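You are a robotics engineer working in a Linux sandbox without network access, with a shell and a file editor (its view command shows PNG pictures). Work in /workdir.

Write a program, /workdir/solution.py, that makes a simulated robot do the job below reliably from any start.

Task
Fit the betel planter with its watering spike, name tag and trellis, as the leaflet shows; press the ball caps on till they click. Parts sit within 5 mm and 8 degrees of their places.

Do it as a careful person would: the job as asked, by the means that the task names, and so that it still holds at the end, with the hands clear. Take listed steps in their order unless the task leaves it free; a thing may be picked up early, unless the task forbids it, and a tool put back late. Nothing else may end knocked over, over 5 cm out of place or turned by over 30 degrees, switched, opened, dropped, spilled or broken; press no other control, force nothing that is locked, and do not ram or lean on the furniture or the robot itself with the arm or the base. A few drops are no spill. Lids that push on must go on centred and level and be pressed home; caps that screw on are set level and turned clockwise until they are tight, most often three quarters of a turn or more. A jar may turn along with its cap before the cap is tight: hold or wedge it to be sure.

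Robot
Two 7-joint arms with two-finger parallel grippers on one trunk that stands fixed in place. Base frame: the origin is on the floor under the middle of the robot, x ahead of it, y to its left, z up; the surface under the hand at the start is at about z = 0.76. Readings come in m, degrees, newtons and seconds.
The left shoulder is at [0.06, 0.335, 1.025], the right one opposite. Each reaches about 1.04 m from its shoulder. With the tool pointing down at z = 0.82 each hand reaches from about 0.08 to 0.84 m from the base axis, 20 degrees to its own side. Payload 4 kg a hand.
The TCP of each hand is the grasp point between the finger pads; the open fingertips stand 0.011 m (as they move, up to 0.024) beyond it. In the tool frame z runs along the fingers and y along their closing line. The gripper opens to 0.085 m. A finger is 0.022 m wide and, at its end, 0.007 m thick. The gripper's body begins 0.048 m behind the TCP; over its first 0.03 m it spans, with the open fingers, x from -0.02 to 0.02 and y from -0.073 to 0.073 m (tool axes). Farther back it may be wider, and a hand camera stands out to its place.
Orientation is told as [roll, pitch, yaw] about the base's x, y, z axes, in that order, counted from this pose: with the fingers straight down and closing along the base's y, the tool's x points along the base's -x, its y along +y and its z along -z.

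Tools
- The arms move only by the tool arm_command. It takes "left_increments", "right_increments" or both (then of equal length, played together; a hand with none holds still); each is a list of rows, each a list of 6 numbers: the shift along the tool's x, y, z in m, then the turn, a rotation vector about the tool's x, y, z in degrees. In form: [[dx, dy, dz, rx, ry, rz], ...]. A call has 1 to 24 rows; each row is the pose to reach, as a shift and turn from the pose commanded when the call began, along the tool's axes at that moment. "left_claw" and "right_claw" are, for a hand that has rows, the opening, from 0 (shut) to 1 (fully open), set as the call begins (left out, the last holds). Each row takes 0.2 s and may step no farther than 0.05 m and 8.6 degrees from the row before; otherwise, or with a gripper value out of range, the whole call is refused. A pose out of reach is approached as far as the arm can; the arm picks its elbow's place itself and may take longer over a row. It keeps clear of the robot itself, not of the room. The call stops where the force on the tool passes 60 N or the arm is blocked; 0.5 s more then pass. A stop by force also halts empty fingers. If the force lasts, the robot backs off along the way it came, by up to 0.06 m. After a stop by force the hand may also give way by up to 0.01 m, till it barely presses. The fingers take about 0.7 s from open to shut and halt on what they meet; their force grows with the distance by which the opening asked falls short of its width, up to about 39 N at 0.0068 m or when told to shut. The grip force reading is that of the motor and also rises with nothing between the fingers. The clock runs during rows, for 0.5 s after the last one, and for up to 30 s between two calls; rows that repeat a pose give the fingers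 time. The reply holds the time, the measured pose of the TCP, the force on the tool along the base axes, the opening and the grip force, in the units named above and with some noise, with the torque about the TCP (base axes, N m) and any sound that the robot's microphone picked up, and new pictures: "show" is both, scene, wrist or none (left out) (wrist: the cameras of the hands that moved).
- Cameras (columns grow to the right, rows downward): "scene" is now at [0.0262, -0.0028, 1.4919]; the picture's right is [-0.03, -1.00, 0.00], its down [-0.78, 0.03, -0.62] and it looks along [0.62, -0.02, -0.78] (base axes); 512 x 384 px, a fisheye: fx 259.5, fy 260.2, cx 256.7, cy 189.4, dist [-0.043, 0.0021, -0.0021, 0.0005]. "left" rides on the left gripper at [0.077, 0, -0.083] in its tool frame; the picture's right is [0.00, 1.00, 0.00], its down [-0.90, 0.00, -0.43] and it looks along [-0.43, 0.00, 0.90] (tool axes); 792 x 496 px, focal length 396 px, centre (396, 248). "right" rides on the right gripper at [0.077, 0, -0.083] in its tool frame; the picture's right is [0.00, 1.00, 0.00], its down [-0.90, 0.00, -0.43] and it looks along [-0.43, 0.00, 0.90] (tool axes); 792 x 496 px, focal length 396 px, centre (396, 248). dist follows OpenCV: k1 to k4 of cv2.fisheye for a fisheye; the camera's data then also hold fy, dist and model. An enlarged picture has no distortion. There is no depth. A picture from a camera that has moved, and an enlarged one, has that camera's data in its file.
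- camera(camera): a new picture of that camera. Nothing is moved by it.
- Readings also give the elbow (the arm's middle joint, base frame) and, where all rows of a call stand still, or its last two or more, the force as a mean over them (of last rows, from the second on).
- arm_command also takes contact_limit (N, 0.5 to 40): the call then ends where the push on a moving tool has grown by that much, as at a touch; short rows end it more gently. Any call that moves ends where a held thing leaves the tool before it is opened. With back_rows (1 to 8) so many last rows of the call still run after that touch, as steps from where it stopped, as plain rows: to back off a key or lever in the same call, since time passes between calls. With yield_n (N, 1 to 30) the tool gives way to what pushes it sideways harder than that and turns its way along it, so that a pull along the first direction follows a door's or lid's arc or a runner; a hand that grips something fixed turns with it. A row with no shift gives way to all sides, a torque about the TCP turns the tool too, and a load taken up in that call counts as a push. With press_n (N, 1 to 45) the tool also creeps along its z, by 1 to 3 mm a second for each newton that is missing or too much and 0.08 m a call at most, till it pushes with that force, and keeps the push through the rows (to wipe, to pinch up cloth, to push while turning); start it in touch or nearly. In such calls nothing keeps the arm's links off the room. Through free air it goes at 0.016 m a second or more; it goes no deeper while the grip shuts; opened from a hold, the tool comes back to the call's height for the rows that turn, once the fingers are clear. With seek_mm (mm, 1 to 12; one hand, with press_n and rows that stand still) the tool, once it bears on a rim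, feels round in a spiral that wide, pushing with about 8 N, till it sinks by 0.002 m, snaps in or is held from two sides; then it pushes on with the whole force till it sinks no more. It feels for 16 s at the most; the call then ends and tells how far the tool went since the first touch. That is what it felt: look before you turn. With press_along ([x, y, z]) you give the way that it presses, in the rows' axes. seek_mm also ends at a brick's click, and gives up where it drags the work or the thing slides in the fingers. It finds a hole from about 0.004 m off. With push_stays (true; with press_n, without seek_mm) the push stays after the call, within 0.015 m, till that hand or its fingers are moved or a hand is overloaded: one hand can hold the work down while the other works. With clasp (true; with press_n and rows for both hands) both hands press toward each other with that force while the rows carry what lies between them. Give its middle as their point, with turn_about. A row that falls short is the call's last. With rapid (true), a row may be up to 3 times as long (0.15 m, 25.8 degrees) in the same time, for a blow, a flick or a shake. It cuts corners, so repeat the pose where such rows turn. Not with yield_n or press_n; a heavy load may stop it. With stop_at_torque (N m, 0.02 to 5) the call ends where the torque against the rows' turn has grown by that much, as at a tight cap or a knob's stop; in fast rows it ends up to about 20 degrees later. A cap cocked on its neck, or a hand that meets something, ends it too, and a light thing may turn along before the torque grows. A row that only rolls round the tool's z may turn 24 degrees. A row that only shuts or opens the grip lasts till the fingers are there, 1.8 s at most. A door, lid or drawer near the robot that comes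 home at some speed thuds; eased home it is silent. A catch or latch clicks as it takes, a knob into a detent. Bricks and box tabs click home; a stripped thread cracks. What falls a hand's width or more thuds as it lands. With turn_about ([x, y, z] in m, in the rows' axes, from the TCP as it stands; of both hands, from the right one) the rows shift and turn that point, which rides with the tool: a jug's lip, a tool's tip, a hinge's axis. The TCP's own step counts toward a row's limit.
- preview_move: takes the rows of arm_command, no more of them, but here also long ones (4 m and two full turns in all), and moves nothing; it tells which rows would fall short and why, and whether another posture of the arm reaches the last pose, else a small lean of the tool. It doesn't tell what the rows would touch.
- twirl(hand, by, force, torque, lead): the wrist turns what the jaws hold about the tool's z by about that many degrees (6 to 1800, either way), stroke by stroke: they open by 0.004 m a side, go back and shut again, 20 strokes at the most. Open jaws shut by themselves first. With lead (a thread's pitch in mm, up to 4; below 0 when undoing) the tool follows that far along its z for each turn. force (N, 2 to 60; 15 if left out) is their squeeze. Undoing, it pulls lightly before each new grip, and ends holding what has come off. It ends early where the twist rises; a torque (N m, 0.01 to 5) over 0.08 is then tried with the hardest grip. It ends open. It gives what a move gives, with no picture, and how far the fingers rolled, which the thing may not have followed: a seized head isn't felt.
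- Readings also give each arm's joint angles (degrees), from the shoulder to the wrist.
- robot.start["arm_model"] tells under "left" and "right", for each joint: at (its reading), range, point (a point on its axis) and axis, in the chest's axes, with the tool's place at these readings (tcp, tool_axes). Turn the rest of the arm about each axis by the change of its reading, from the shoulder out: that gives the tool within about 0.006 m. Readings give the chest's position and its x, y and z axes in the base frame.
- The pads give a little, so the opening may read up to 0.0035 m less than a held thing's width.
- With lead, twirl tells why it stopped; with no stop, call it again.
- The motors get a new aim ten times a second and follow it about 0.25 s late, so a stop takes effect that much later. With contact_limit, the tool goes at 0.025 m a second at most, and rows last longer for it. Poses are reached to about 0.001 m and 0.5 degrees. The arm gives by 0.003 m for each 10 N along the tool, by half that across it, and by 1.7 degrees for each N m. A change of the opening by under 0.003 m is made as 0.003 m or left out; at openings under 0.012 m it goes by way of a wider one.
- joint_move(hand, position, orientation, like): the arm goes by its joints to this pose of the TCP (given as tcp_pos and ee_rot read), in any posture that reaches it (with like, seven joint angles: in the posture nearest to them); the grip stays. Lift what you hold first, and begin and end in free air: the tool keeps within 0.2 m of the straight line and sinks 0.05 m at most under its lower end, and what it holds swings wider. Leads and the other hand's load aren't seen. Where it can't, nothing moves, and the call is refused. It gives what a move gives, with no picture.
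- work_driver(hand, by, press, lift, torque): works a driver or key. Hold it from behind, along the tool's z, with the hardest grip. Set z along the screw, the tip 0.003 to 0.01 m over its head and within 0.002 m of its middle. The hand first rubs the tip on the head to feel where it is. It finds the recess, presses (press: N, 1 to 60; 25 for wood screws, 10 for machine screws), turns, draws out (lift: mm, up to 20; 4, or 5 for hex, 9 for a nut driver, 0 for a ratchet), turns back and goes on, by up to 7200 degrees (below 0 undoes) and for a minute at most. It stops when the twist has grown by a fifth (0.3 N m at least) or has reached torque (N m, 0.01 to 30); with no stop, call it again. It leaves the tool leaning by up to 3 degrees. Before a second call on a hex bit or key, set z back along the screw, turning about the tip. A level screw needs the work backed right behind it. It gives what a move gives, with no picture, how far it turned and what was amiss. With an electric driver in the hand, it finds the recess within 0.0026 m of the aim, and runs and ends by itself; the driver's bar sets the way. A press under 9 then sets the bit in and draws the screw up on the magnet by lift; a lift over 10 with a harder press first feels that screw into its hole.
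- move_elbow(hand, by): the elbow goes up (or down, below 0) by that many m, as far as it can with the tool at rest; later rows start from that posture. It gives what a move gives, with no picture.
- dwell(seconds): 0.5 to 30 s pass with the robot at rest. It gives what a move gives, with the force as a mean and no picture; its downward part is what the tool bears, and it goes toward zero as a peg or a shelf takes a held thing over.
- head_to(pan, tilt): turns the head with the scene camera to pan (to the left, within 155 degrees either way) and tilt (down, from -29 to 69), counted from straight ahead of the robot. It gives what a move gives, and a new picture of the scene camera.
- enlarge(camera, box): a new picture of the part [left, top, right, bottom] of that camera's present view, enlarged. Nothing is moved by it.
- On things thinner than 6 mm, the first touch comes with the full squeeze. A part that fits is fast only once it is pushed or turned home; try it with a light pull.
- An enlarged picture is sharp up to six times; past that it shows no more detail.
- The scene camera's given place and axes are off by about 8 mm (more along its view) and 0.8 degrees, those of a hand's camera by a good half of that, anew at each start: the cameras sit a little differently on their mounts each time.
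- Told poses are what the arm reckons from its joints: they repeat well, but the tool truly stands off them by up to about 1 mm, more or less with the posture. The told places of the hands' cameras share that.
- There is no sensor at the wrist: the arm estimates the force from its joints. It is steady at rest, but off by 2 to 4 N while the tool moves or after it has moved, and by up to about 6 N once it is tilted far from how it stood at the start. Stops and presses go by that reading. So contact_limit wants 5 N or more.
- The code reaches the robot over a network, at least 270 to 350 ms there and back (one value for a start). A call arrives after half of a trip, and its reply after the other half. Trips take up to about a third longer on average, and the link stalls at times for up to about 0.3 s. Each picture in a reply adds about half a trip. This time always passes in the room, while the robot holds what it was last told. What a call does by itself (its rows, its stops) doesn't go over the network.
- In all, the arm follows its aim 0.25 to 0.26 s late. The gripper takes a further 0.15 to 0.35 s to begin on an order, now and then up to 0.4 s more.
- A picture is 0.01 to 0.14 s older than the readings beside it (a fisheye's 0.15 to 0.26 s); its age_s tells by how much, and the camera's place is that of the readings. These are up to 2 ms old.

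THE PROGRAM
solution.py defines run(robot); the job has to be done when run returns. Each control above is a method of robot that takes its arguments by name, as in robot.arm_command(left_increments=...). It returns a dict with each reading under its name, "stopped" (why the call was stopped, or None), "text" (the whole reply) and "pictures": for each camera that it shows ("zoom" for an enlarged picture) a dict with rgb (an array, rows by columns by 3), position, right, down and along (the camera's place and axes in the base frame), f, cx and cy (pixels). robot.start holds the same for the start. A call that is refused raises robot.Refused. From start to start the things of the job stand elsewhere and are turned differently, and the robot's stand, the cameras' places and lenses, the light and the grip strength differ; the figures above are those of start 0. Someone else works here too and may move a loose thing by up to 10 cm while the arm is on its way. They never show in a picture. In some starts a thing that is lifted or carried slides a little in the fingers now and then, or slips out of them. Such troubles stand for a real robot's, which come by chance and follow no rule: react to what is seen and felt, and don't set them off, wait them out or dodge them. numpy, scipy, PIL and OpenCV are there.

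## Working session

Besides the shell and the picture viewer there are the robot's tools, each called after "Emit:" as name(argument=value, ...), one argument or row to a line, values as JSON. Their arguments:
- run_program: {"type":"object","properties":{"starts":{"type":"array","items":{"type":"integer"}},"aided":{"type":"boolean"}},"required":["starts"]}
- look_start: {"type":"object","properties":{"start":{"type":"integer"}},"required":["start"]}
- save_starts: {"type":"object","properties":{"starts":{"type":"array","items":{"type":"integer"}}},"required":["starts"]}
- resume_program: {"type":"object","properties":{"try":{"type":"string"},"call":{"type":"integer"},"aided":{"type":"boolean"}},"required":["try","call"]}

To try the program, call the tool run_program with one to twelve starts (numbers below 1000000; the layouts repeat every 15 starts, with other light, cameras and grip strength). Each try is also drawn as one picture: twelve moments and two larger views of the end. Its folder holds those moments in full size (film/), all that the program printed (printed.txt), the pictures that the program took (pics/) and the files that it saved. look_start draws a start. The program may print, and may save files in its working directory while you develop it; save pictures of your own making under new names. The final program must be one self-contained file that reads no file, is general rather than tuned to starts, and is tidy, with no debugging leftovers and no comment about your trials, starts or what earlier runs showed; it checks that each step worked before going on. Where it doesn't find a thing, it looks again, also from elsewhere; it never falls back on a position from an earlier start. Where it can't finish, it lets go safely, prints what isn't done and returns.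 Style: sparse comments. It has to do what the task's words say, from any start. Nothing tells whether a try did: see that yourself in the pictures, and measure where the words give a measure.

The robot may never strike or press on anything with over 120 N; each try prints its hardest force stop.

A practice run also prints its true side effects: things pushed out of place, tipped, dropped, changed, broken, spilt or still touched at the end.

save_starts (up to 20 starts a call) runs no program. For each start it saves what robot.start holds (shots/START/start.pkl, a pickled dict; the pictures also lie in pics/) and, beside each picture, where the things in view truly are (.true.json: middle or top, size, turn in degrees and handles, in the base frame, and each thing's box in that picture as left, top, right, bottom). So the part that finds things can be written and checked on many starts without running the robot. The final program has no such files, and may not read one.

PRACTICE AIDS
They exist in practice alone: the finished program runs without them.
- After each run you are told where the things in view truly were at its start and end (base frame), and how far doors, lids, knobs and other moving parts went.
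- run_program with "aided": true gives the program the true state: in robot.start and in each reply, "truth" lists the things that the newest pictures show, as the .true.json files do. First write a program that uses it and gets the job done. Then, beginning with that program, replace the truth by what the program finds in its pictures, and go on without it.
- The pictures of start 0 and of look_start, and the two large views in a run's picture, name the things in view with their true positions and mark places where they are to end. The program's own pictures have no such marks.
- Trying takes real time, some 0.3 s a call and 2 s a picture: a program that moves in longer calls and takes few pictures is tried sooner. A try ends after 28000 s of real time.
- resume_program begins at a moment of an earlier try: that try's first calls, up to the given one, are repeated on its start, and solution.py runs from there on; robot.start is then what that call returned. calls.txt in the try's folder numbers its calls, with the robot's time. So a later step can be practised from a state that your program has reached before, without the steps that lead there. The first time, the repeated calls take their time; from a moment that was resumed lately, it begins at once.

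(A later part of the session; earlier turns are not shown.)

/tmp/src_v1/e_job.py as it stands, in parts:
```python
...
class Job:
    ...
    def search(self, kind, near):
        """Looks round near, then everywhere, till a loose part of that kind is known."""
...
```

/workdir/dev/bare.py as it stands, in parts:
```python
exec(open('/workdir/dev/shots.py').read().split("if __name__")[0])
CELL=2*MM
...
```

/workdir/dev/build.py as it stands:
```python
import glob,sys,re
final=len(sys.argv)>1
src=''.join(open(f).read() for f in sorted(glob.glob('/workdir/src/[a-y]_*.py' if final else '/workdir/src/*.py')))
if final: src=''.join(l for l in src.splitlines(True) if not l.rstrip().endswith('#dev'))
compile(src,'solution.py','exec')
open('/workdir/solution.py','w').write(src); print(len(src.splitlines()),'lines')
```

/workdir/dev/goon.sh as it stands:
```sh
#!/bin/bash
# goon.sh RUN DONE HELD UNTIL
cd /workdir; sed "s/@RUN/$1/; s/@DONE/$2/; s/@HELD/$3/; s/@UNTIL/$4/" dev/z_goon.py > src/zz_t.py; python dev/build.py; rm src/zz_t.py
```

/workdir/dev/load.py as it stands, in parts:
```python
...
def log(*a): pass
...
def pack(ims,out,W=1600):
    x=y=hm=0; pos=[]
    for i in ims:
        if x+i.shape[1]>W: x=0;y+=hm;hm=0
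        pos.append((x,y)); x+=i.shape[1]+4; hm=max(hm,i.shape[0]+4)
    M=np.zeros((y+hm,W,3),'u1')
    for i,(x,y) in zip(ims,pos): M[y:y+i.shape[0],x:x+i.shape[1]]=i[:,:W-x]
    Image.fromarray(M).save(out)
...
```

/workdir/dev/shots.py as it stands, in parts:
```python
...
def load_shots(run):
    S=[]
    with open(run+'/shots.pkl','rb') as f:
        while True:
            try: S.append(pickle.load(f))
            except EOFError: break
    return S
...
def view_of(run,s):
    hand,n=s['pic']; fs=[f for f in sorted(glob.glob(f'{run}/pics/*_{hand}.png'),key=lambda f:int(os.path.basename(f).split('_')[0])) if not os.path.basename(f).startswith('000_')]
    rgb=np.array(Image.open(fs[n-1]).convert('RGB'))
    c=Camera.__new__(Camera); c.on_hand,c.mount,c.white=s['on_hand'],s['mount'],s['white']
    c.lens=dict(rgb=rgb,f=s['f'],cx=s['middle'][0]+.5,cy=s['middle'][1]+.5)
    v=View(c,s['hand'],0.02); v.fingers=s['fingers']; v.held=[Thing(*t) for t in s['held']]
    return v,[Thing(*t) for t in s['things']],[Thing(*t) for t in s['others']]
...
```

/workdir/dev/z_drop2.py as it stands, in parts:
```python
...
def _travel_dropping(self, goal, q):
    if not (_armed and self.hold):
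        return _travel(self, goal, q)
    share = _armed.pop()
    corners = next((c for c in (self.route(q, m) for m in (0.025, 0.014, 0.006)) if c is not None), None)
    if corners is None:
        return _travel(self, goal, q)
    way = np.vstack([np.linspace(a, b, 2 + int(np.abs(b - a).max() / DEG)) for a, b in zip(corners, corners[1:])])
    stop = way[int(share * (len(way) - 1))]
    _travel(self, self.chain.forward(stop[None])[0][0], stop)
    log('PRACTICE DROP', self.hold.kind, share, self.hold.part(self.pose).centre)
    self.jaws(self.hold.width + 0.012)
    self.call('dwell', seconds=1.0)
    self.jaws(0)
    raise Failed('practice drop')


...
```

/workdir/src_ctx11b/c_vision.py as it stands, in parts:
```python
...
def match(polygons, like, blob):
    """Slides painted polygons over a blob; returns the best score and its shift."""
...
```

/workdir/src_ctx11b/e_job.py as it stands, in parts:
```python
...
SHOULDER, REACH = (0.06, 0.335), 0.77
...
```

Emit:
run_program(
  starts=[300,301,302,303,304,305,306,307],
  aided=true,
)

```text
start 300: the program ran to its end; ended at 1682 s after 788 calls; force stops 0; side effects: none; picture: runs/061_start300/film.png
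truly, at the start (base frame, m): betel planter middle [0.612, -0.053, 0.854], turned -61.0 degrees; long cane middle [0.615, 0.346, 0.839], turned -91.0 degrees; rung middle [0.525, -0.373, 0.782], turned -86.0 degrees; short cane middle [0.525, 0.348, 0.812], turned -91.0 degrees; long cane middle [0.613, 0.261, 0.839], turned -91.0 degrees; rung middle [0.585, -0.369, 0.782], turned -86.0 degrees; short cane middle [0.523, 0.263, 0.812], turned -91.0 degrees; watering spike middle [0.45, -0.431, 0.794], turned 64.0 degrees; ball cap middle [0.567, 0.162, 0.78], turned 145.0 degrees; ball cap middle [0.479, 0.41, 0.78], turned -30.0 degrees; rung board middle [0.595, -0.368, 0.782], turned -86.0 degrees; cane board middle [0.553, 0.263, 0.775], turned -91.0 degrees
truly, at the end (base frame, m): betel planter middle [0.612, -0.053, 0.854], turned -61.0 degrees; long cane middle [0.649, -0.119, 0.922], turned -137.0 degrees; rung middle [0.613, -0.053, 1.042], turned -61.0 degrees; short cane middle [0.576, 0.012, 1.013], turned -173.0 degrees; long cane middle [0.575, 0.012, 0.921], turned -121.0 degrees; rung middle [0.613, -0.054, 0.964], turned -61.0 degrees; short cane middle [0.649, -0.118, 1.013], turned -77.0 degrees; watering spike middle [0.568, -0.036, 0.839], turned 60.0 degrees; name tag middle [0.599, -0.1, 0.839], turned -61.0 degrees; ball cap middle [0.649, -0.118, 1.062], turned -163.0 degrees; ball cap middle [0.576, 0.012, 1.062], turned 9.0 degrees
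DONE 1672.1

start 301: the program ran to its end; ended at 2064 s after 970 calls; force stops 0; side effects: none; picture: runs/061_start301/film.png
truly, at the start (base frame, m): betel planter middle [0.651, 0.049, 0.854], turned 134.0 degrees; long cane middle [0.63, 0.435, 0.839], turned -90.0 degrees; rung middle [0.487, -0.271, 0.782], turned -88.0 degrees; short cane middle [0.54, 0.435, 0.812], turned -90.0 degrees; long cane middle [0.63, 0.35, 0.839], turned -90.0 degrees; rung middle [0.547, -0.268, 0.782], turned -88.0 degrees; short cane middle [0.54, 0.35, 0.812], turned -90.0 degrees; watering spike middle [0.685, -0.31, 0.794], turned 21.0 degrees; name tag middle [0.625, -0.325, 0.807], turned -88.0 degrees; ball cap middle [0.703, 0.298, 0.775], turned -10.0 degrees; ball cap middle [0.633, 0.498, 0.78], turned -157.0 degrees
truly, at the end (base frame, m): betel planter middle [0.651, 0.049, 0.854], turned 134.0 degrees; long cane middle [0.598, 0.103, 0.921], turned -150.0 degrees; rung middle [0.651, 0.049, 1.042], turned -46.0 degrees; short cane middle [0.599, 0.103, 1.012], turned -149.0 degrees; long cane middle [0.703, -0.005, 0.921], turned -151.0 degrees; rung middle [0.65, 0.049, 0.964], turned -46.0 degrees; short cane middle [0.703, -0.005, 1.012], turned -76.0 degrees; watering spike middle [0.697, 0.045, 0.839], turned 180.0 degrees; name tag middle [0.7, 0.011, 0.848], turned -71.0 degrees; ball cap middle [0.599, 0.103, 1.062], turned 6.0 degrees; ball cap middle [0.703, -0.005, 1.062], turned 172.0 degrees
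gave up tag no loose tag is to be seen
DONE 2054.2

start 302: the program ran to its end; ended at 1215 s after 543 calls; force stops 0; side effects: none; picture: runs/061_start302/film.png
truly, at the start (base frame, m): betel planter middle [0.707, 0.144, 0.854], turned -68.0 degrees; long cane middle [0.735, 0.538, 0.839], turned -91.0 degrees; rung middle [0.611, -0.179, 0.782], turned -85.0 degrees; short cane middle [0.645, 0.54, 0.812], turned -91.0 degrees; long cane middle [0.733, 0.453, 0.839], turned -91.0 degrees; rung middle [0.671, -0.174, 0.782], turned -85.0 degrees; short cane middle [0.643, 0.455, 0.812], turned -91.0 degrees; watering spike middle [0.816, -0.09, 0.774], turned -76.0 degrees; name tag middle [0.751, -0.228, 0.807], turned -85.0 degrees; ball cap middle [0.625, 0.586, 0.78], turned 93.0 degrees; ball cap middle [0.846, 0.31, 0.772], turned -139.0 degrees; rung board middle [0.681, -0.173, 0.782], turned -85.0 degrees
truly, at the end (base frame, m): betel planter middle [0.707, 0.144, 0.854], turned -68.0 degrees; long cane middle [0.679, 0.214, 0.921], turned -143.0 degrees; rung middle [0.707, 0.143, 1.042], turned -67.0 degrees; short cane middle [0.736, 0.074, 1.012], turned -159.0 degrees; long cane middle [0.736, 0.074, 0.921], turned -144.0 degrees; rung middle [0.707, 0.144, 0.964], turned -68.0 degrees; short cane middle [0.679, 0.213, 1.012], turned -78.0 degrees; watering spike middle [0.672, 0.152, 0.851], turned -33.0 degrees; name tag middle [0.689, 0.1, 0.839], turned -68.0 degrees; ball cap middle [0.736, 0.074, 1.062], turned -148.0 degrees; ball cap middle [0.927, -0.062, 0.771], turned -24.0 degrees
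gave up spike the spike cannot be reached
gave up cap the cap cannot be reached
Not finished: the cap cannot be reached. Not fitted: cap.

start 303: the program ran to its end; ended at 739 s after 279 calls; force stops 0; side effects: none; picture: runs/061_start303/film.png
truly, at the start (base frame, m): betel planter middle [0.764, 0.032, 0.854], turned -17.0 degrees; long cane middle [0.721, 0.428, 0.839], turned -82.0 degrees; rung middle [0.62, -0.247, 0.782], turned -90.0 degrees; short cane middle [0.632, 0.416, 0.812], turned -82.0 degrees; long cane middle [0.733, 0.344, 0.839], turned -82.0 degrees; rung middle [0.68, -0.247, 0.782], turned -90.0 degrees; short cane middle [0.644, 0.332, 0.812], turned -82.0 degrees; watering spike middle [0.551, -0.198, 0.794], turned -85.0 degrees; name tag middle [0.755, -0.307, 0.807], turned -90.0 degrees; ball cap middle [0.713, 0.241, 0.78], turned -160.0 degrees; ball cap middle [0.608, 0.251, 0.78], turned -48.0 degrees; rung board middle [0.69, -0.247, 0.782], turned -90.0 degrees
truly, at the end (base frame, m): betel planter middle [0.764, 0.032, 0.854], turned -17.0 degrees; long cane middle [0.836, 0.01, 0.922], turned -96.0 degrees; rung middle [0.62, -0.246, 0.782], turned -90.0 degrees; short cane middle [0.632, 0.416, 0.812], turned -82.0 degrees; long cane middle [0.903, 0.113, 0.769], turned 128.0 degrees; rung middle [0.68, -0.246, 0.782], turned -90.0 degrees; short cane middle [0.644, 0.332, 0.812], turned -82.0 degrees; watering spike middle [0.721, 0.014, 0.839], turned -117.0 degrees; ball cap middle [0.713, 0.242, 0.78], turned 144.0 degrees
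gave up long cane the long cane cannot be reached
Not finished: the long cane cannot be reached. Not fitted: long cane, rung, short cane, short cane, rung, cap, cap.

start 304: the program ran to its end; ended at 893 s after 342 calls; force stops 0; side effects: none; picture: runs/061_start304/film.png
truly, at the start (base frame, m): betel planter middle [0.634, 0.058, 0.854], turned -150.0 degrees; long cane middle [0.716, 0.415, 0.839], turned -93.0 degrees; rung middle [0.552, -0.238, 0.782], turned -86.0 degrees; short cane middle [0.626, 0.419, 0.812], turned -93.0 degrees; long cane middle [0.712, 0.33, 0.839], turned -93.0 degrees; rung middle [0.612, -0.234, 0.782], turned -86.0 degrees; short cane middle [0.622, 0.334, 0.812], turned -93.0 degrees; watering spike middle [0.701, -0.358, 0.802], turned 140.0 degrees; name tag middle [0.69, -0.289, 0.807], turned -86.0 degrees; ball cap middle [0.574, 0.387, 0.78], turned 154.0 degrees; ball cap middle [0.579, 0.242, 0.78], turned 86.0 degrees; rung board middle [0.622, -0.233, 0.782], turned -86.0 degrees; cane board middle [0.652, 0.333, 0.775], turned -93.0 degrees
truly, at the end (base frame, m): betel planter middle [0.634, 0.058, 0.854], turned -150.0 degrees; long cane middle [0.846, 0.068, 0.769], turned 180.0 degrees; rung middle [0.552, -0.238, 0.782], turned -87.0 degrees; short cane middle [0.626, 0.419, 0.812], turned -93.0 degrees; long cane middle [0.858, 0.162, 0.768], turned 1.0 degrees; rung middle [0.612, -0.234, 0.782], turned -87.0 degrees; short cane middle [0.622, 0.334, 0.812], turned -93.0 degrees; watering spike middle [0.65, 0.101, 0.839], turned -158.0 degrees; ball cap middle [0.575, 0.388, 0.78], turned 99.0 degrees
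gave up long cane the long cane cannot be reached
Not finished: the long cane cannot be reached. Not fitted: long cane, rung, short cane, short cane, rung, cap, cap.

start 305: the program ran to its end; ended at 886 s after 324 calls; force stops 0; side effects: none; picture: runs/061_start305/film.png
truly, at the start (base frame, m): betel planter middle [0.707, 0.107, 0.854], turned 34.0 degrees; long cane middle [0.662, 0.517, 0.839], turned -89.0 degrees; rung middle [0.548, -0.192, 0.782], turned -87.0 degrees; short cane middle [0.572, 0.515, 0.812], turned -89.0 degrees; long cane middle [0.664, 0.432, 0.839], turned -89.0 degrees; rung middle [0.608, -0.189, 0.782], turned -87.0 degrees; short cane middle [0.574, 0.43, 0.812], turned -89.0 degrees; watering spike middle [0.687, -0.092, 0.802], turned -156.0 degrees; name tag middle [0.686, -0.246, 0.807], turned -87.0 degrees; ball cap middle [0.609, 0.341, 0.78], turned -161.0 degrees; ball cap middle [0.621, 0.291, 0.78], turned -103.0 degrees; rung board middle [0.618, -0.189, 0.782], turned -87.0 degrees
truly, at the end (base frame, m): betel planter middle [0.709, 0.107, 0.854], turned 33.0 degrees; long cane middle [0.744, 0.16, 0.847], turned 159.0 degrees; rung middle [0.548, -0.192, 0.782], turned -87.0 degrees; short cane middle [0.572, 0.515, 0.812], turned -89.0 degrees; long cane middle [0.771, 0.147, 0.921], turned -85.0 degrees; rung middle [0.608, -0.189, 0.782], turned -87.0 degrees; short cane middle [0.574, 0.43, 0.812], turned -89.0 degrees; watering spike middle [0.695, 0.061, 0.839], turned -136.0 degrees; name tag middle [0.78, 0.102, 0.844], turned -51.0 degrees; ball cap middle [0.622, 0.29, 0.78], turned -51.0 degrees
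gave up tag the tag cannot be reached
gave up long cane the left arm has no free way
Not finished: the left arm has no free way. Not fitted: long cane, rung, short cane, short cane, rung, cap, cap.

start 306: the program ran to its end; ended at 1053 s after 464 calls; force stops 0; side effects: none; picture: runs/061_start306/film.png
truly, at the start (base frame, m): betel planter middle [0.659, 0.16, 0.854], turned -16.0 degrees; long cane middle [0.672, 0.565, 0.839], turned -86.0 degrees; rung middle [0.577, -0.16, 0.782], turned -75.0 degrees; short cane middle [0.583, 0.559, 0.812], turned -86.0 degrees; long cane middle [0.678, 0.48, 0.839], turned -86.0 degrees; rung middle [0.635, -0.144, 0.782], turned -75.0 degrees; short cane middle [0.588, 0.474, 0.812], turned -86.0 degrees; watering spike middle [0.597, -0.007, 0.802], turned 102.0 degrees; name tag middle [0.723, -0.182, 0.807], turned -75.0 degrees; ball cap middle [0.677, 0.608, 0.78], turned -155.0 degrees; ball cap middle [0.637, 0.545, 0.78], turned 175.0 degrees; cane board middle [0.618, 0.476, 0.775], turned -86.0 degrees; rung board middle [0.645, -0.142, 0.782], turned -75.0 degrees
truly, at the end (base frame, m): betel planter middle [0.659, 0.16, 0.854], turned -16.0 degrees; long cane middle [0.587, 0.181, 0.922], turned -148.0 degrees; rung middle [0.659, 0.16, 0.964], turned -16.0 degrees; short cane middle [0.732, 0.139, 1.012], turned -148.0 degrees; long cane middle [0.731, 0.139, 0.921], turned -134.0 degrees; rung middle [0.694, 0.136, 0.848], turned -30.0 degrees; short cane middle [0.702, 0.154, 0.86], turned -64.0 degrees; watering spike middle [0.617, 0.141, 0.839], turned 134.0 degrees; name tag middle [0.682, 0.118, 0.839], turned -15.0 degrees; ball cap middle [0.677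, 0.607, 0.78], turned -99.0 degrees; ball cap middle [0.637, 0.543, 0.78], turned -131.0 degrees
gave up short cane the short cane cannot be reached
Not finished: the short cane cannot be reached. Not fitted: short cane, rung, cap, cap.

start 307: the program ran to its end; ended at 1409 s after 636 calls; force stops 0; side effects: trellis rung1 on the floor; picture: runs/061_start307/film.png
truly, at the start (base frame, m): betel planter middle [0.6, 0.056, 0.854], turned -139.0 degrees; long cane middle [0.662, 0.479, 0.839], turned -96.0 degrees; rung middle [0.486, -0.249, 0.782], turned -93.0 degrees; short cane middle [0.573, 0.489, 0.812], turned -96.0 degrees; long cane middle [0.653, 0.395, 0.839], turned -96.0 degrees; rung middle [0.546, -0.252, 0.782], turned -93.0 degrees; short cane middle [0.563, 0.405, 0.812], turned -96.0 degrees; watering spike middle [0.661, -0.208, 0.802], turned -112.0 degrees; name tag middle [0.618, -0.316, 0.807], turned -93.0 degrees; ball cap middle [0.552, 0.359, 0.78], turned 39.0 degrees; ball cap middle [0.439, 0.441, 0.771], turned 66.0 degrees; cane board middle [0.593, 0.402, 0.775], turned -96.0 degrees; rung board middle [0.556, -0.252, 0.782], turned -93.0 degrees
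truly, at the end (base frame, m): betel planter middle [0.601, 0.056, 0.854], turned -139.0 degrees; long cane middle [0.544, 0.007, 0.921], turned -95.0 degrees; rung middle [0.601, 0.056, 0.964], turned -139.0 degrees; short cane middle [0.544, 0.006, 1.012], turned 157.0 degrees; long cane middle [0.657, 0.105, 0.921], turned -176.0 degrees; rung middle [0.296, -0.074, 0.031], turned -30.0 degrees; short cane middle [0.657, 0.105, 1.012], turned -86.0 degrees; watering spike middle [0.605, 0.055, 0.849], turned -133.0 degrees; name tag middle [0.553, 0.059, 0.839], turned 40.0 degrees; ball cap middle [0.553, 0.357, 0.78], turned -15.0 degrees; ball cap middle [0.439, 0.441, 0.771], turned 66.0 degrees
gave up spike no loose spike is to be seen
gave up rung no loose rung is to be seen
Not finished: no loose rung is to be seen. Not fitted: rung, cap, cap.
```

```bash
cd /workdir; python dev/build.py final >/dev/null; cp solution.py final11b_backup.txt; cp final11a_backup.txt solution.py
for n in 300 301 302 303 304 305 306 307; do echo == $n; grep -E "PRACTICE DROP|GAVE UP|FAILED|SHOVE|SLIDE|\] find (spike|tag|long|short|rung|cap).* t[0-9]" runs/061_start$n/log.txt | tail -n +7 | grep -v "practice drop" | sed -E 's/ +/ /g; s/\[ /[/g; s/^\[([0-9]+) [0-9]+s\]/\1/; s/PRACTICE //' | cut -c1-75 | tr '\n' '|'; echo; done
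```

```text
== 300
50 DROP spike 0.67 [0.54 -0.18 0.92]|63 find spike 0.89 [535.3 -180. 794. ] t0|99 DROP tag 0.65 [0.62 -0.2 0.93]|127 find tag 0.78 [603.6 -179.4 777.6] t68|171 find tag 0.88 [519.7 -148.2 762.4] t90|207 find tag 0.80 [664.1 -422.4 807.2] t0|268 find cap 0.81 [516.2 486.3 770.2] t80|280 DROP long cane 0.87 [0.72 -0.05 0.96]|305 find long cane 0.56 [717.9 -47.4 831.3] t0|321 find long cane 0.59 [717.8 -47.4 831.3] t0|339 find long cane 0.49 [717.8 -46.4 831.3] t0|382 find long cane 0.59 [717.9 -47.4 831.3] t0|400 find long cane 0.73 [583.5 -383.8 775.4] t90|400 FAILED the long cane cannot be reached|444 find long cane 0.60 [717.6 -47.6 831.3] t0|535 DROP short cane 0.42 [0.58 0.23 0.94]|548 find short cane 0.83 [577. 226.6 812.3] t0|588 DROP rung 0.92 [0.59 -0.13 1.08]|613 find rung 0.83 [460.8 -208.7 771. ] t9|708 DROP cap 0.78 [0.61 0.14 1. ]|733 find cap 0.80 [648.8 179.7 784.5] t141|
== 301
46 FAILED the right arm was stopped: stopped in row 5 (right hand): the hel|56 find spike 0.84 [717.8 -370.1 773.4] t73|82 find spike 0.74 [758.5 -268.5 774.5] t73|123 FAILED the left arm was stopped: stopped in row 5 (left hand): the held|133 find tag 0.78 [624.9 -325.8 806.3] t0|146 DROP tag 0.64 [0.71 0.03 0.98]|170 find tag 0.50 [724.1 5.2 811.8] t180|185 find tag 0.51 [477.4 -207.1 789.8] t92|203 FAILED no loose tag is to be seen|236 find tag 0.46 [533.8 -287.6 783.3] t70|246 FAILED the tag is not where it was|257 find tag 0.41 [475.6 -211.3 806.3] t180|291 find tag 0.43 [548.5 -256.6 793.5] t90|301 FAILED the tag lies otherwise than was thought|334 find tag 0.63 [712.6 19.7 879.8] t0|339 FAILED the tag is not where it was|362 find tag 0.53 [716.9 15.9 819.6] t159|377 find tag 0.47 [732.3 -9. 856. ] t64|395 FAILED the tag cannot be reached|418 find tag 0.44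 [722.6 5.1 829. ] t179|451 find tag 0.51 [533.8 -288.1 783.3] t70|461 FAILED the tag is not where it was|506 FAILED no loose tag is to be seen|521 find tag 0.55 [715.3 15.1 878.4] t0|539 FAILED no loose tag is to be seen|539 GAVE UP tag no loose tag is to be seen|579 find cap 0.83 [614.1 267. 778.5] t80|639 DROP rung 0.73 [0.68 0.07 1.1 ]|667 find rung 0.79 [746.6 136.3 810. ] t30|729 DROP short cane 0.13 [0.56 0.4 0.89]|742 find short cane 0.83 [563. 400. 812.4] t0|777 DROP rung 0.32 [0.58 -0.13 0.99]|787 find rung 0.78 [591.9 -133.3 774. ] t167|796 FAILED the rung lies otherwise than was thought|878 DROP cap 0.72 [0.77 0.22 0.83]|889 find cap 0.85 [712.6 204.7 775.3] t180|917 find cap 0.85 [547.2 265.9 778.5] t80|
== 302
51 DROP spike 0.83 [0.68 0.13 0.96]|112 find spike 0.48 [704.1 235.3 788. ] t171|112 FAILED the spike cannot be reached|135 find spike 0.56 [682.7 231.3 780.2] t73|168 FAILED the spike cannot be reached|168 GAVE UP spike the spike cannot be reached|287 DROP short cane 0.24 [0.7 0.4 0.9]|299 find short cane 0.85 [678.5 454.1 775.4] t90|334 DROP short cane 0.04 [0.68 0.45 0.83]|348 find short cane 0.87 [679.6 446.7 776. ] t90|374 find short cane 0.84 [638.4 388.1 775.8] t90|411 DROP rung 0.42 [0.66 -0.07 1.02]|421 find rung 0.81 [678.7 -35. 771.6] t179|461 DROP cap 0.49 [0.83 0.19 1.01]|488 find cap 0.82 [929.1 -60.5 771.2] t80|529 FAILED the cap cannot be reached|538 find cap 0.76 [929.7 -61.1 769.1] t80|538 FAILED the cap cannot be reached|538 GAVE UP cap the cap cannot be reached|
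== 303
72 DROP tag 0.74 [0.75 -0.1 0.88]|98 find tag 0.82 [833. -66.8 762.8] t90|98 SHOVE tag [0.83 -0.07 0.76] [0.87 -0.07 0.79] [0.79 -0.07 0.79] [0.41 0.|130 find tag 0.80 [762.2 -65.8 763.2] t90|153 find tag 0.91 [729.8 -509.6 763.9] t90|185 find tag 0.85 [754.8 -306.1 807.8] t0|229 DROP long cane 0.27 [0.74 0.17 1.02]|241 find long cane 0.87 [904.2 113.8 767.2] t90|265 FAILED the long cane cannot be reached|275 find long cane 0.86 [903. 113.9 767.9] t90|275 FAILED the long cane cannot be reached|275 GAVE UP long cane the long cane cannot be reached|
== 304
52 DROP spike 0.84 [0.52 0.09 0.93]|79 find spike 0.91 [521.5 94.5 794.5] t0|124 DROP tag 0.87 [0.57 0.06 0.93]|149 find tag 0.47 [632.7 63.1 799.9] t4|164 find tag 0.70 [597.3 67.7 843.6] t98|191 find tag 0.89 [636.7 -474.7 762.5] t90|226 find tag 0.84 [689.8 -290.5 807.9] t0|268 DROP long cane 0.56 [0.75 0.23 0.94]|293 find long cane 0.79 [848.2 140. 769.7] t90|315 SHOVE long cane [0.85 0.14 0.77] [0.82 0.07 0.79] [0.83 0.12 0.79] [0.3|331 find long cane 0.82 [857.2 163.3 769.1] t90|331 FAILED the long cane cannot be reached|339 find long cane 0.79 [857.5 163.1 768.1] t90|339 FAILED the long cane cannot be reached|339 GAVE UP long cane the long cane cannot be reached|
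== 305
50 DROP spike 0.68 [0.68 -0.03 0.91]|77 find spike 0.79 [710.6 -11.5 773.5] t73|102 find spike 0.86 [579.8 179. 774.2] t73|147 DROP tag 0.81 [0.76 0.12 0.97]|175 find tag 0.63 [796.1 114.6 808.4] t10|185 FAILED the tag lies otherwise than was thought|185 FAILED the tag cannot be reached|209 find tag 0.59 [800.2 116.3 807.2] t4|224 find tag 0.77 [765.2 108.2 844. ] t89|224 FAILED the tag cannot be reached|224 GAVE UP tag the tag cannot be reached|261 DROP long cane 0.93 [0.69 0.08 0.99]|287 find long cane 0.84 [730.5 159.3 848.1] t90|299 FAILED the left arm was stopped: stopped (left hand): the held thing le|308 find long cane 0.86 [742.6 160.9 850.1] t90|318 FAILED the long cane cannot be laid down|318 FAILED the left arm has no free way|318 FAILED the left arm has no free way|318 FAILED the left arm has no free way|318 FAILED the left arm has no free way|318 FAILED the left arm has no free way|318 FAILED the left arm has no free way|318 FAILED the left arm has no free way|318 FAILED the left arm has no free way|318 FAILED the left arm has no free way|318 GAVE UP long cane the left arm has no free way|
== 306
54 DROP spike 0.17 [0.6 0.01 0.86]|80 find spike 0.82 [596.3 8.5 794.3] t0|119 DROP tag 0.68 [0.68 0. 0.9 ]|143 find tag 0.74 [574. 75.5 798.4] t180|170 find tag 0.84 [641.2 -390.2 762.3] t90|203 find tag 0.85 [725. -182.1 806.7] t0|245 DROP long cane 0.3 [0.72 0.41 0.91]|258 find long cane 0.81 [714.4 406.7 841.2] t0|317 DROP rung 0.63 [0.68 0.12 1.02]|345 find rung 0.62 [694.5 136.5 853.5] t0|386 DROP short cane 0.97 [0.74 0.19 1.05]|412 find short cane 0.62 [702.2 152.6 857.9] t71|435 FAILED the short cane cannot be reached|461 find short cane 0.70 [701.8 153.9 862.2] t68|461 find cap 0.73 [677.1 610.7 776.4] t96|461 FAILED the short cane cannot be reached|461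 GAVE UP short cane the short cane cannot be reached|
== 307
49 DROP spike 0.81 [0.55 0.04 0.97]|111 FAILED no loose spike is to be seen|144 FAILED no loose spike is to be seen|144 GAVE UP spike no loose spike is to be seen|155 DROP tag 0.16 [0.61 -0.25 0.89]|169 find tag 0.68 [588.9 -184. 777.2] t81|181 FAILED the tag was not caught|190 find tag 0.86 [584.5 -174.2 771. ] t90|216 find tag 0.88 [700.7 -60.4 763.6] t90|288 DROP long cane 0.67 [0.71 0.24 0.94]|314 find long cane 0.73 [711.7 236.7 832. ] t0|348 DROP long cane 0.3 [0.66 0.34 0.94]|361 find long cane 0.84 [663. 336.1 839.1] t0|402 DROP rung 0.63 [0.54 -0.06 1.09]|531 DROP short cane 0.45 [0.61 0.29 0.95]|544 find short cane 0.82 [607.8 290.7 812.4] t0|600 FAILED no loose rung is to be seen|633 FAILED no loose rung is to be seen|633 GAVE UP rung no loose rung is to be seen|
```

```bash
cd /workdir && cat dev/shots.py | head -50; for r in runs/0[2-6]*_start*; do [ -f $r/log.txt ] && grep -A12 -E "held|DROPPED" $r/log.txt | grep -q . && python - $r <<'E'
import sys,re
r=sys.argv[1]; L=open(r+'/log.txt').read().splitlines()
pl=next((l for l in L if 'find planter' in l),'')
for i,l in enumerate(L):
    if 'DROPPED' in l and not any('PRACTICE' in x for x in L[max(0,i-4):i]):
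        g=[j for j in range(i) if '] gap' in L[j]]
        if not g: continue
        t=lambda s:int(re.match(r'\[ *\d+ +(\d+)s',s).group(1))
        nxt=next((x for x in L[i:i+24] if re.search(r'find .* t\d',x)),'')
        print(r[5:],t(l)-t(L[g[-1]]),'s',re.sub(' +',' ',nxt[13:66]),'| pl',re.sub(' +',' ',pl[31:46]))
E
done
```

```text
import sys,os; sys.path.insert(0,'/workdir/dev')
exec(open('/workdir/dev/load.py').read())
def load_shots(run):
    S=[]
    with open(run+'/shots.pkl','rb') as f:
        while True:
            try: S.append(pickle.load(f))
            except EOFError: break
    return S
def load_truth(run):
    S=[]
    with open(run+'/truth.pkl','rb') as f:
        while True:
            try: S.append(pickle.load(f))
            except EOFError: break
    return S
def view_of(run,s):
    hand,n=s['pic']; fs=[f for f in sorted(glob.glob(f'{run}/pics/*_{hand}.png'),key=lambda f:int(os.path.basename(f).split('_')[0])) if not os.path.basename(f).startswith('000_')]
    rgb=np.array(Image.open(fs[n-1]).convert('RGB'))
    c=Camera.__new__(Camera); c.on_hand,c.mount,c.white=s['on_hand'],s['mount'],s['white']
    c.lens=dict(rgb=rgb,f=s['f'],cx=s['middle'][0]+.5,cy=s['middle'][1]+.5)
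    v=View(c,s['hand'],0.02); v.fingers=s['fingers']; v.held=[Thing(*t) for t in s['held']]
    return v,[Thing(*t) for t in s['things']],[Thing(*t) for t in s['others']]
if __name__=='__main__':
    run,a,b=sys.argv[1],int(sys.argv[2]),int(sys.argv[3]); names=sys.argv[4].split(',') if len(sys.argv)>4 else None
    rad=float(sys.argv[5]) if len(sys.argv)>5 else None
    ims=[]
    for s in load_shots(run):
        if a<=s['call']<=b and (s['name'] in names if names and names!=['all'] else s['name']!='look'):
            v,things,others=view_of(run,s)
            if s['name']=='look': im=draw(v,others,others,0.66)
            else: im=draw(v,things,things+others,box=(things[0].centre,rad or min(things[0].shape.radius*1.3+0.012,0.12),396))
            cv2.putText(im,f"{s['call']} {s['name']}",(4,14),0,0.5,(255,255,255),1); ims.append(im)
    pack(ims,'/tmp/s.png')
020_start4 2 s find short cane 0.86 [621.5 333. 812.7] t0 True | pl [634.3 57.7 81
020_start4 2 s find short cane 0.86 [625.4 418. 812.1] t0 True | pl [634.3 57.7 81
020_start9 2 s find cap 0.51 [781.7 366.1 769.6] t96 True | pl [706.2 54.5 81
023_start15 4 s find rung 0.85 [ 573.7 -344.2 782.2] t0 | pl [612.8 -53.7 81
023_start16 2 s find tag 0.83 [ 624.4 -324. 806.7] t0 | pl [649.9 49.1 81
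023_start18 5 s find rung 0.83 [ 661.6 -217.5 782.1] t0 | pl [763.4 32.2 81
023_start29 4 s find long cane 0.81 [683.3 300.3 817.5] t53 | pl [657.5 153.4 81
024_start27 8 s find rung 0.71 [ 574.3 -139.1 780.4] t7 | pl [659.5 80.4 81
024_start35 1 s find tag 0.81 [ 685.3 -246.2 807.3] t0 | pl [707.3 106.5 81
024_start35 9 s find long cane 0.81 [771.1 213.2 769.3] t90 | pl [707.3 106.5 81
024_start37 5 s find short cane 0.88 [638. 341.3 776.2] t90 | pl [601. 56.5 81
025_start50 9 s find spike 0.80 [665.4 -7. 774.5] t73 | pl [707.8 107.2 81
027_start75 4 s find short cane 0.70 [510.4 20.4 768.1] t90 | pl [612. -53.5 81
028_start101 5 s find short cane 0.85 [669.7 352. 811.9] t0 | pl [671.7 144.3 81
028_start111 1 s find rung 0.91 [ 578.7 -159.8 781.1] t0 | pl [659.2 159.2 81
030_start100 1 s find spike 0.86 [ 687.9 -414.4 803.4] t0 | pl [653.3 4.6 81
033_start1004 6 s find short cane 0.82 [661.7 339.3 812.7] t0 | pl [655.9 153.4 81
033_start1004 4 s find short cane 0.86 [650.1 412.9 813.4] t0 | pl [655.9 153.4 81
037_start1012 6 s find long cane 0.82 [781.2 304.1 768. ] t90 | pl [599.8 56.7 81
037_start1012 2 s find long cane 0.86 [784.1 292.5 768.4] t90 | pl [599.8 56.7 81
037_start1012 2 s find long cane 0.88 [783.9 292.5 768.5] t90 | pl [599.8 56.7 81
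037_start1016 4 s find spike 0.70 [652.8 43.4 774.5] t73 | pl [672.3 142.3 81
039_start1016 2 s find spike 0.78 [529.1 27.7 775.7] t73 | pl [672.3 142. 81
061_start301 1 s find spike 0.84 [ 717.8 -370.1 773.4] t73 | pl [650.7 49.4 81
061_start301 2 s find tag 0.78 [ 624.9 -325.8 806.3] t0 | pl [650.7 49.4 81
061_start305 4 s find long cane 0.86 [742.6 160.9 850.1] t90 | pl [706.5 106.2 81
```

```bash
cd /workdir && cat > dev/looks.py <<'E'
# looks.py RUN:call,call ... -> /tmp/s.png, the pictures taken at (or last before) these calls
exec(open('/workdir/dev/shots.py').read().split("if __name__")[0])
ims=[]
for a in sys.argv[1:]:
    r,cs=a.split(':'); run=glob.glob(f'/workdir/runs/{r}')[0]; S=[s for s in load_shots(run) if s['name']=='look']
    for c in map(int,cs.split(',')):
        s=[s for s in S if s['call']<=c][-1]; v,_,_=view_of(run,s); im=cv2.resize((255*(v.rgb/255.)**0.8).astype('u1'),None,fx=.66,fy=.66,interpolation=cv2.INTER_AREA)
        cv2.putText(im,f"{run[-4:]} {s['call']}",(4,14),0,0.5,(255,255,0),1); ims.append(im)
pack(ims,'/tmp/s.png')
E
python dev/looks.py '061*303:236,239,241' '061*304:293,326,331' '061*302:488,533,538'; sed -E 's/ +/ /g' runs/061_start304/log.txt | sed -n '/DROP long cane/,$p' | grep -v -E "travel|sights|in hand" | cut -c1-150; grep -h "leaflet" runs/061_start30[234]/log.txt
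```

```text
[268 646s] PRACTICE DROP long cane 0.56 [0.75 0.23 0.94]
[269 648s] heard: thud
[271 651s] FAILED practice drop
[271 651s] DROPPED 0.0
[284 679s] SEATED long cane 0.05 1.37 1.29
[293 703s] find long cane 0.79 [848.2 140. 769.7] t90
[293 703s] PLAN long cane 0.72 left tilt 10.0 at [ -2. 0. 111.] tool [ 0.15 0.09 -0.98]
[298 713s] before taking 0.87 [-1.1 0.56 1.78] 0.01
[300 715s] before taking 0.85 [-1.11 0.54 2.59] 0.01
[302 720s] gap 16.7 17.0
[303 722s] place [ 0.17 -0.05 -0.98] shy -1.0
[308 729s] measure planter 0.79 [-0.34 2.54 0.54] [0.06 0.21 0.25]
[312 736s] INSERT long cane 0 0 high 0.97 [-0.19 -0.3 ] [-1.5, 0.8, 4.4]
[315 739s] SEATED long cane 0.84 1.38 0.19
[315 739s] == SEAT long cane []
[315 739s] BEST left -5.73 [ 0.33 -0.47 -0.82]
[315 739s] SHOVE long cane [0.85 0.14 0.77] [0.82 0.07 0.79] [0.83 0.12 0.79] [ 0.33 -0.47 -0.82]
[331 809s] find long cane 0.82 [857.2 163.3 769.1] t90
[331 809s] BEST left inf [ 0.31 0.21 -0.93]
[331 809s] FAILED the long cane cannot be reached
[339 854s] find long cane 0.79 [857.5 163.1 768.1] t90
[339 854s] BEST left inf [ 0.31 0.21 -0.93]
[339 854s] FAILED the long cane cannot be reached
[339 854s] GAVE UP long cane the long cane cannot be reached
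[ 36    80s] leaflet [0.87 0.14 0.76] [ 0.91  0.   -0.42]
[ 36    80s] leaflet [0.92 0.03 0.76] [ 0.91  0.   -0.42]
[ 38    89s] leaflet [0.85 0.03 0.76] [ 0.89 -0.03 -0.45]
```

View /tmp/s.png

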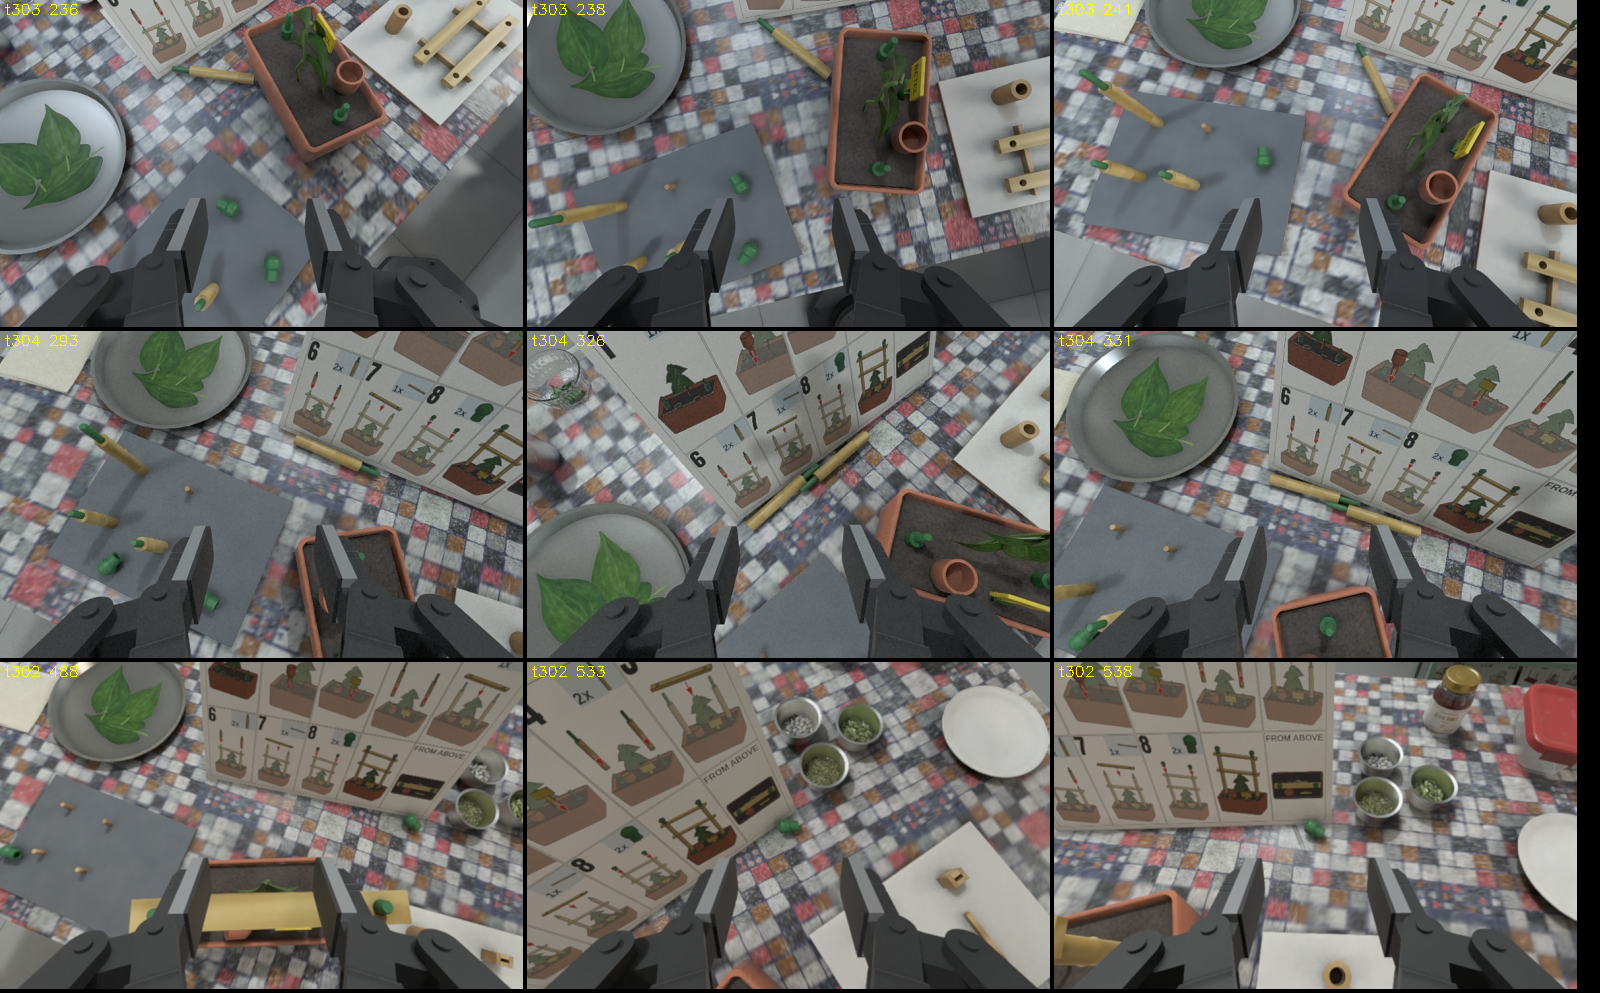

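```bash
cd /workdir; ls; wc -l src/*.py; ls dev | head -80
```

```text
dev
final050_backup.txt
final11a_backup.txt
final11b_backup.txt
pics
runs
shots
solution.py
src
src_ctx10a
src_ctx10b
src_ctx11a
src_ctx11b
src_ctx5
src_ctx7a
src_ctx7b
src_ctx8a
src_ctx9a
src_ctx9b
src_ctx9c
start0
    97 src/a_geometry.py
   255 src/b_shapes.py
   372 src/c_vision.py
   267 src/d_arm.py
   904 src/e_job.py
    57 src/z_dev.py
  1952 total
ba.py
bare.py
base.py
blocked.py
build.py
case1016.py
case1052.py
case1059.py
cloth.py
clothcost.py
colours.pkl
colours.py
dish.py
dropplan.py
drops.py
dropset.py
dropstat.py
e1.py
e10.py
e11.py
e12.py
e13.py
e14.py
e2.py
e3.py
e4.py
e5.py
e6.py
e7.py
e8.py
e9.py
ed.py
elbows.py
endtag.py
final_a.py
goon.sh
held.py
hemmed.py
hops.py
inhand.py
kin.py
lastlook.py
load.py
looks.py
mont.py
mounts.pkl
moves.py
multi.py
o2.py
o3.py
o4.py
o5.py
offline.py
rect.py
replay.py
shapefit.py
shots.py
slips.py
sum.sh
t1.py
t2.py
t3.py
t4.py
tagcheck.py
tags.py
takes.py
thali.py
tr.py
z_collect.py
z_drop.py
z_drop2.py
z_flat1047.py
z_goon.py
z_miss.py
z_resume.py
z_resume0.py
z_resume1030.py
z_tag1027.py
z_tag1047.py
```

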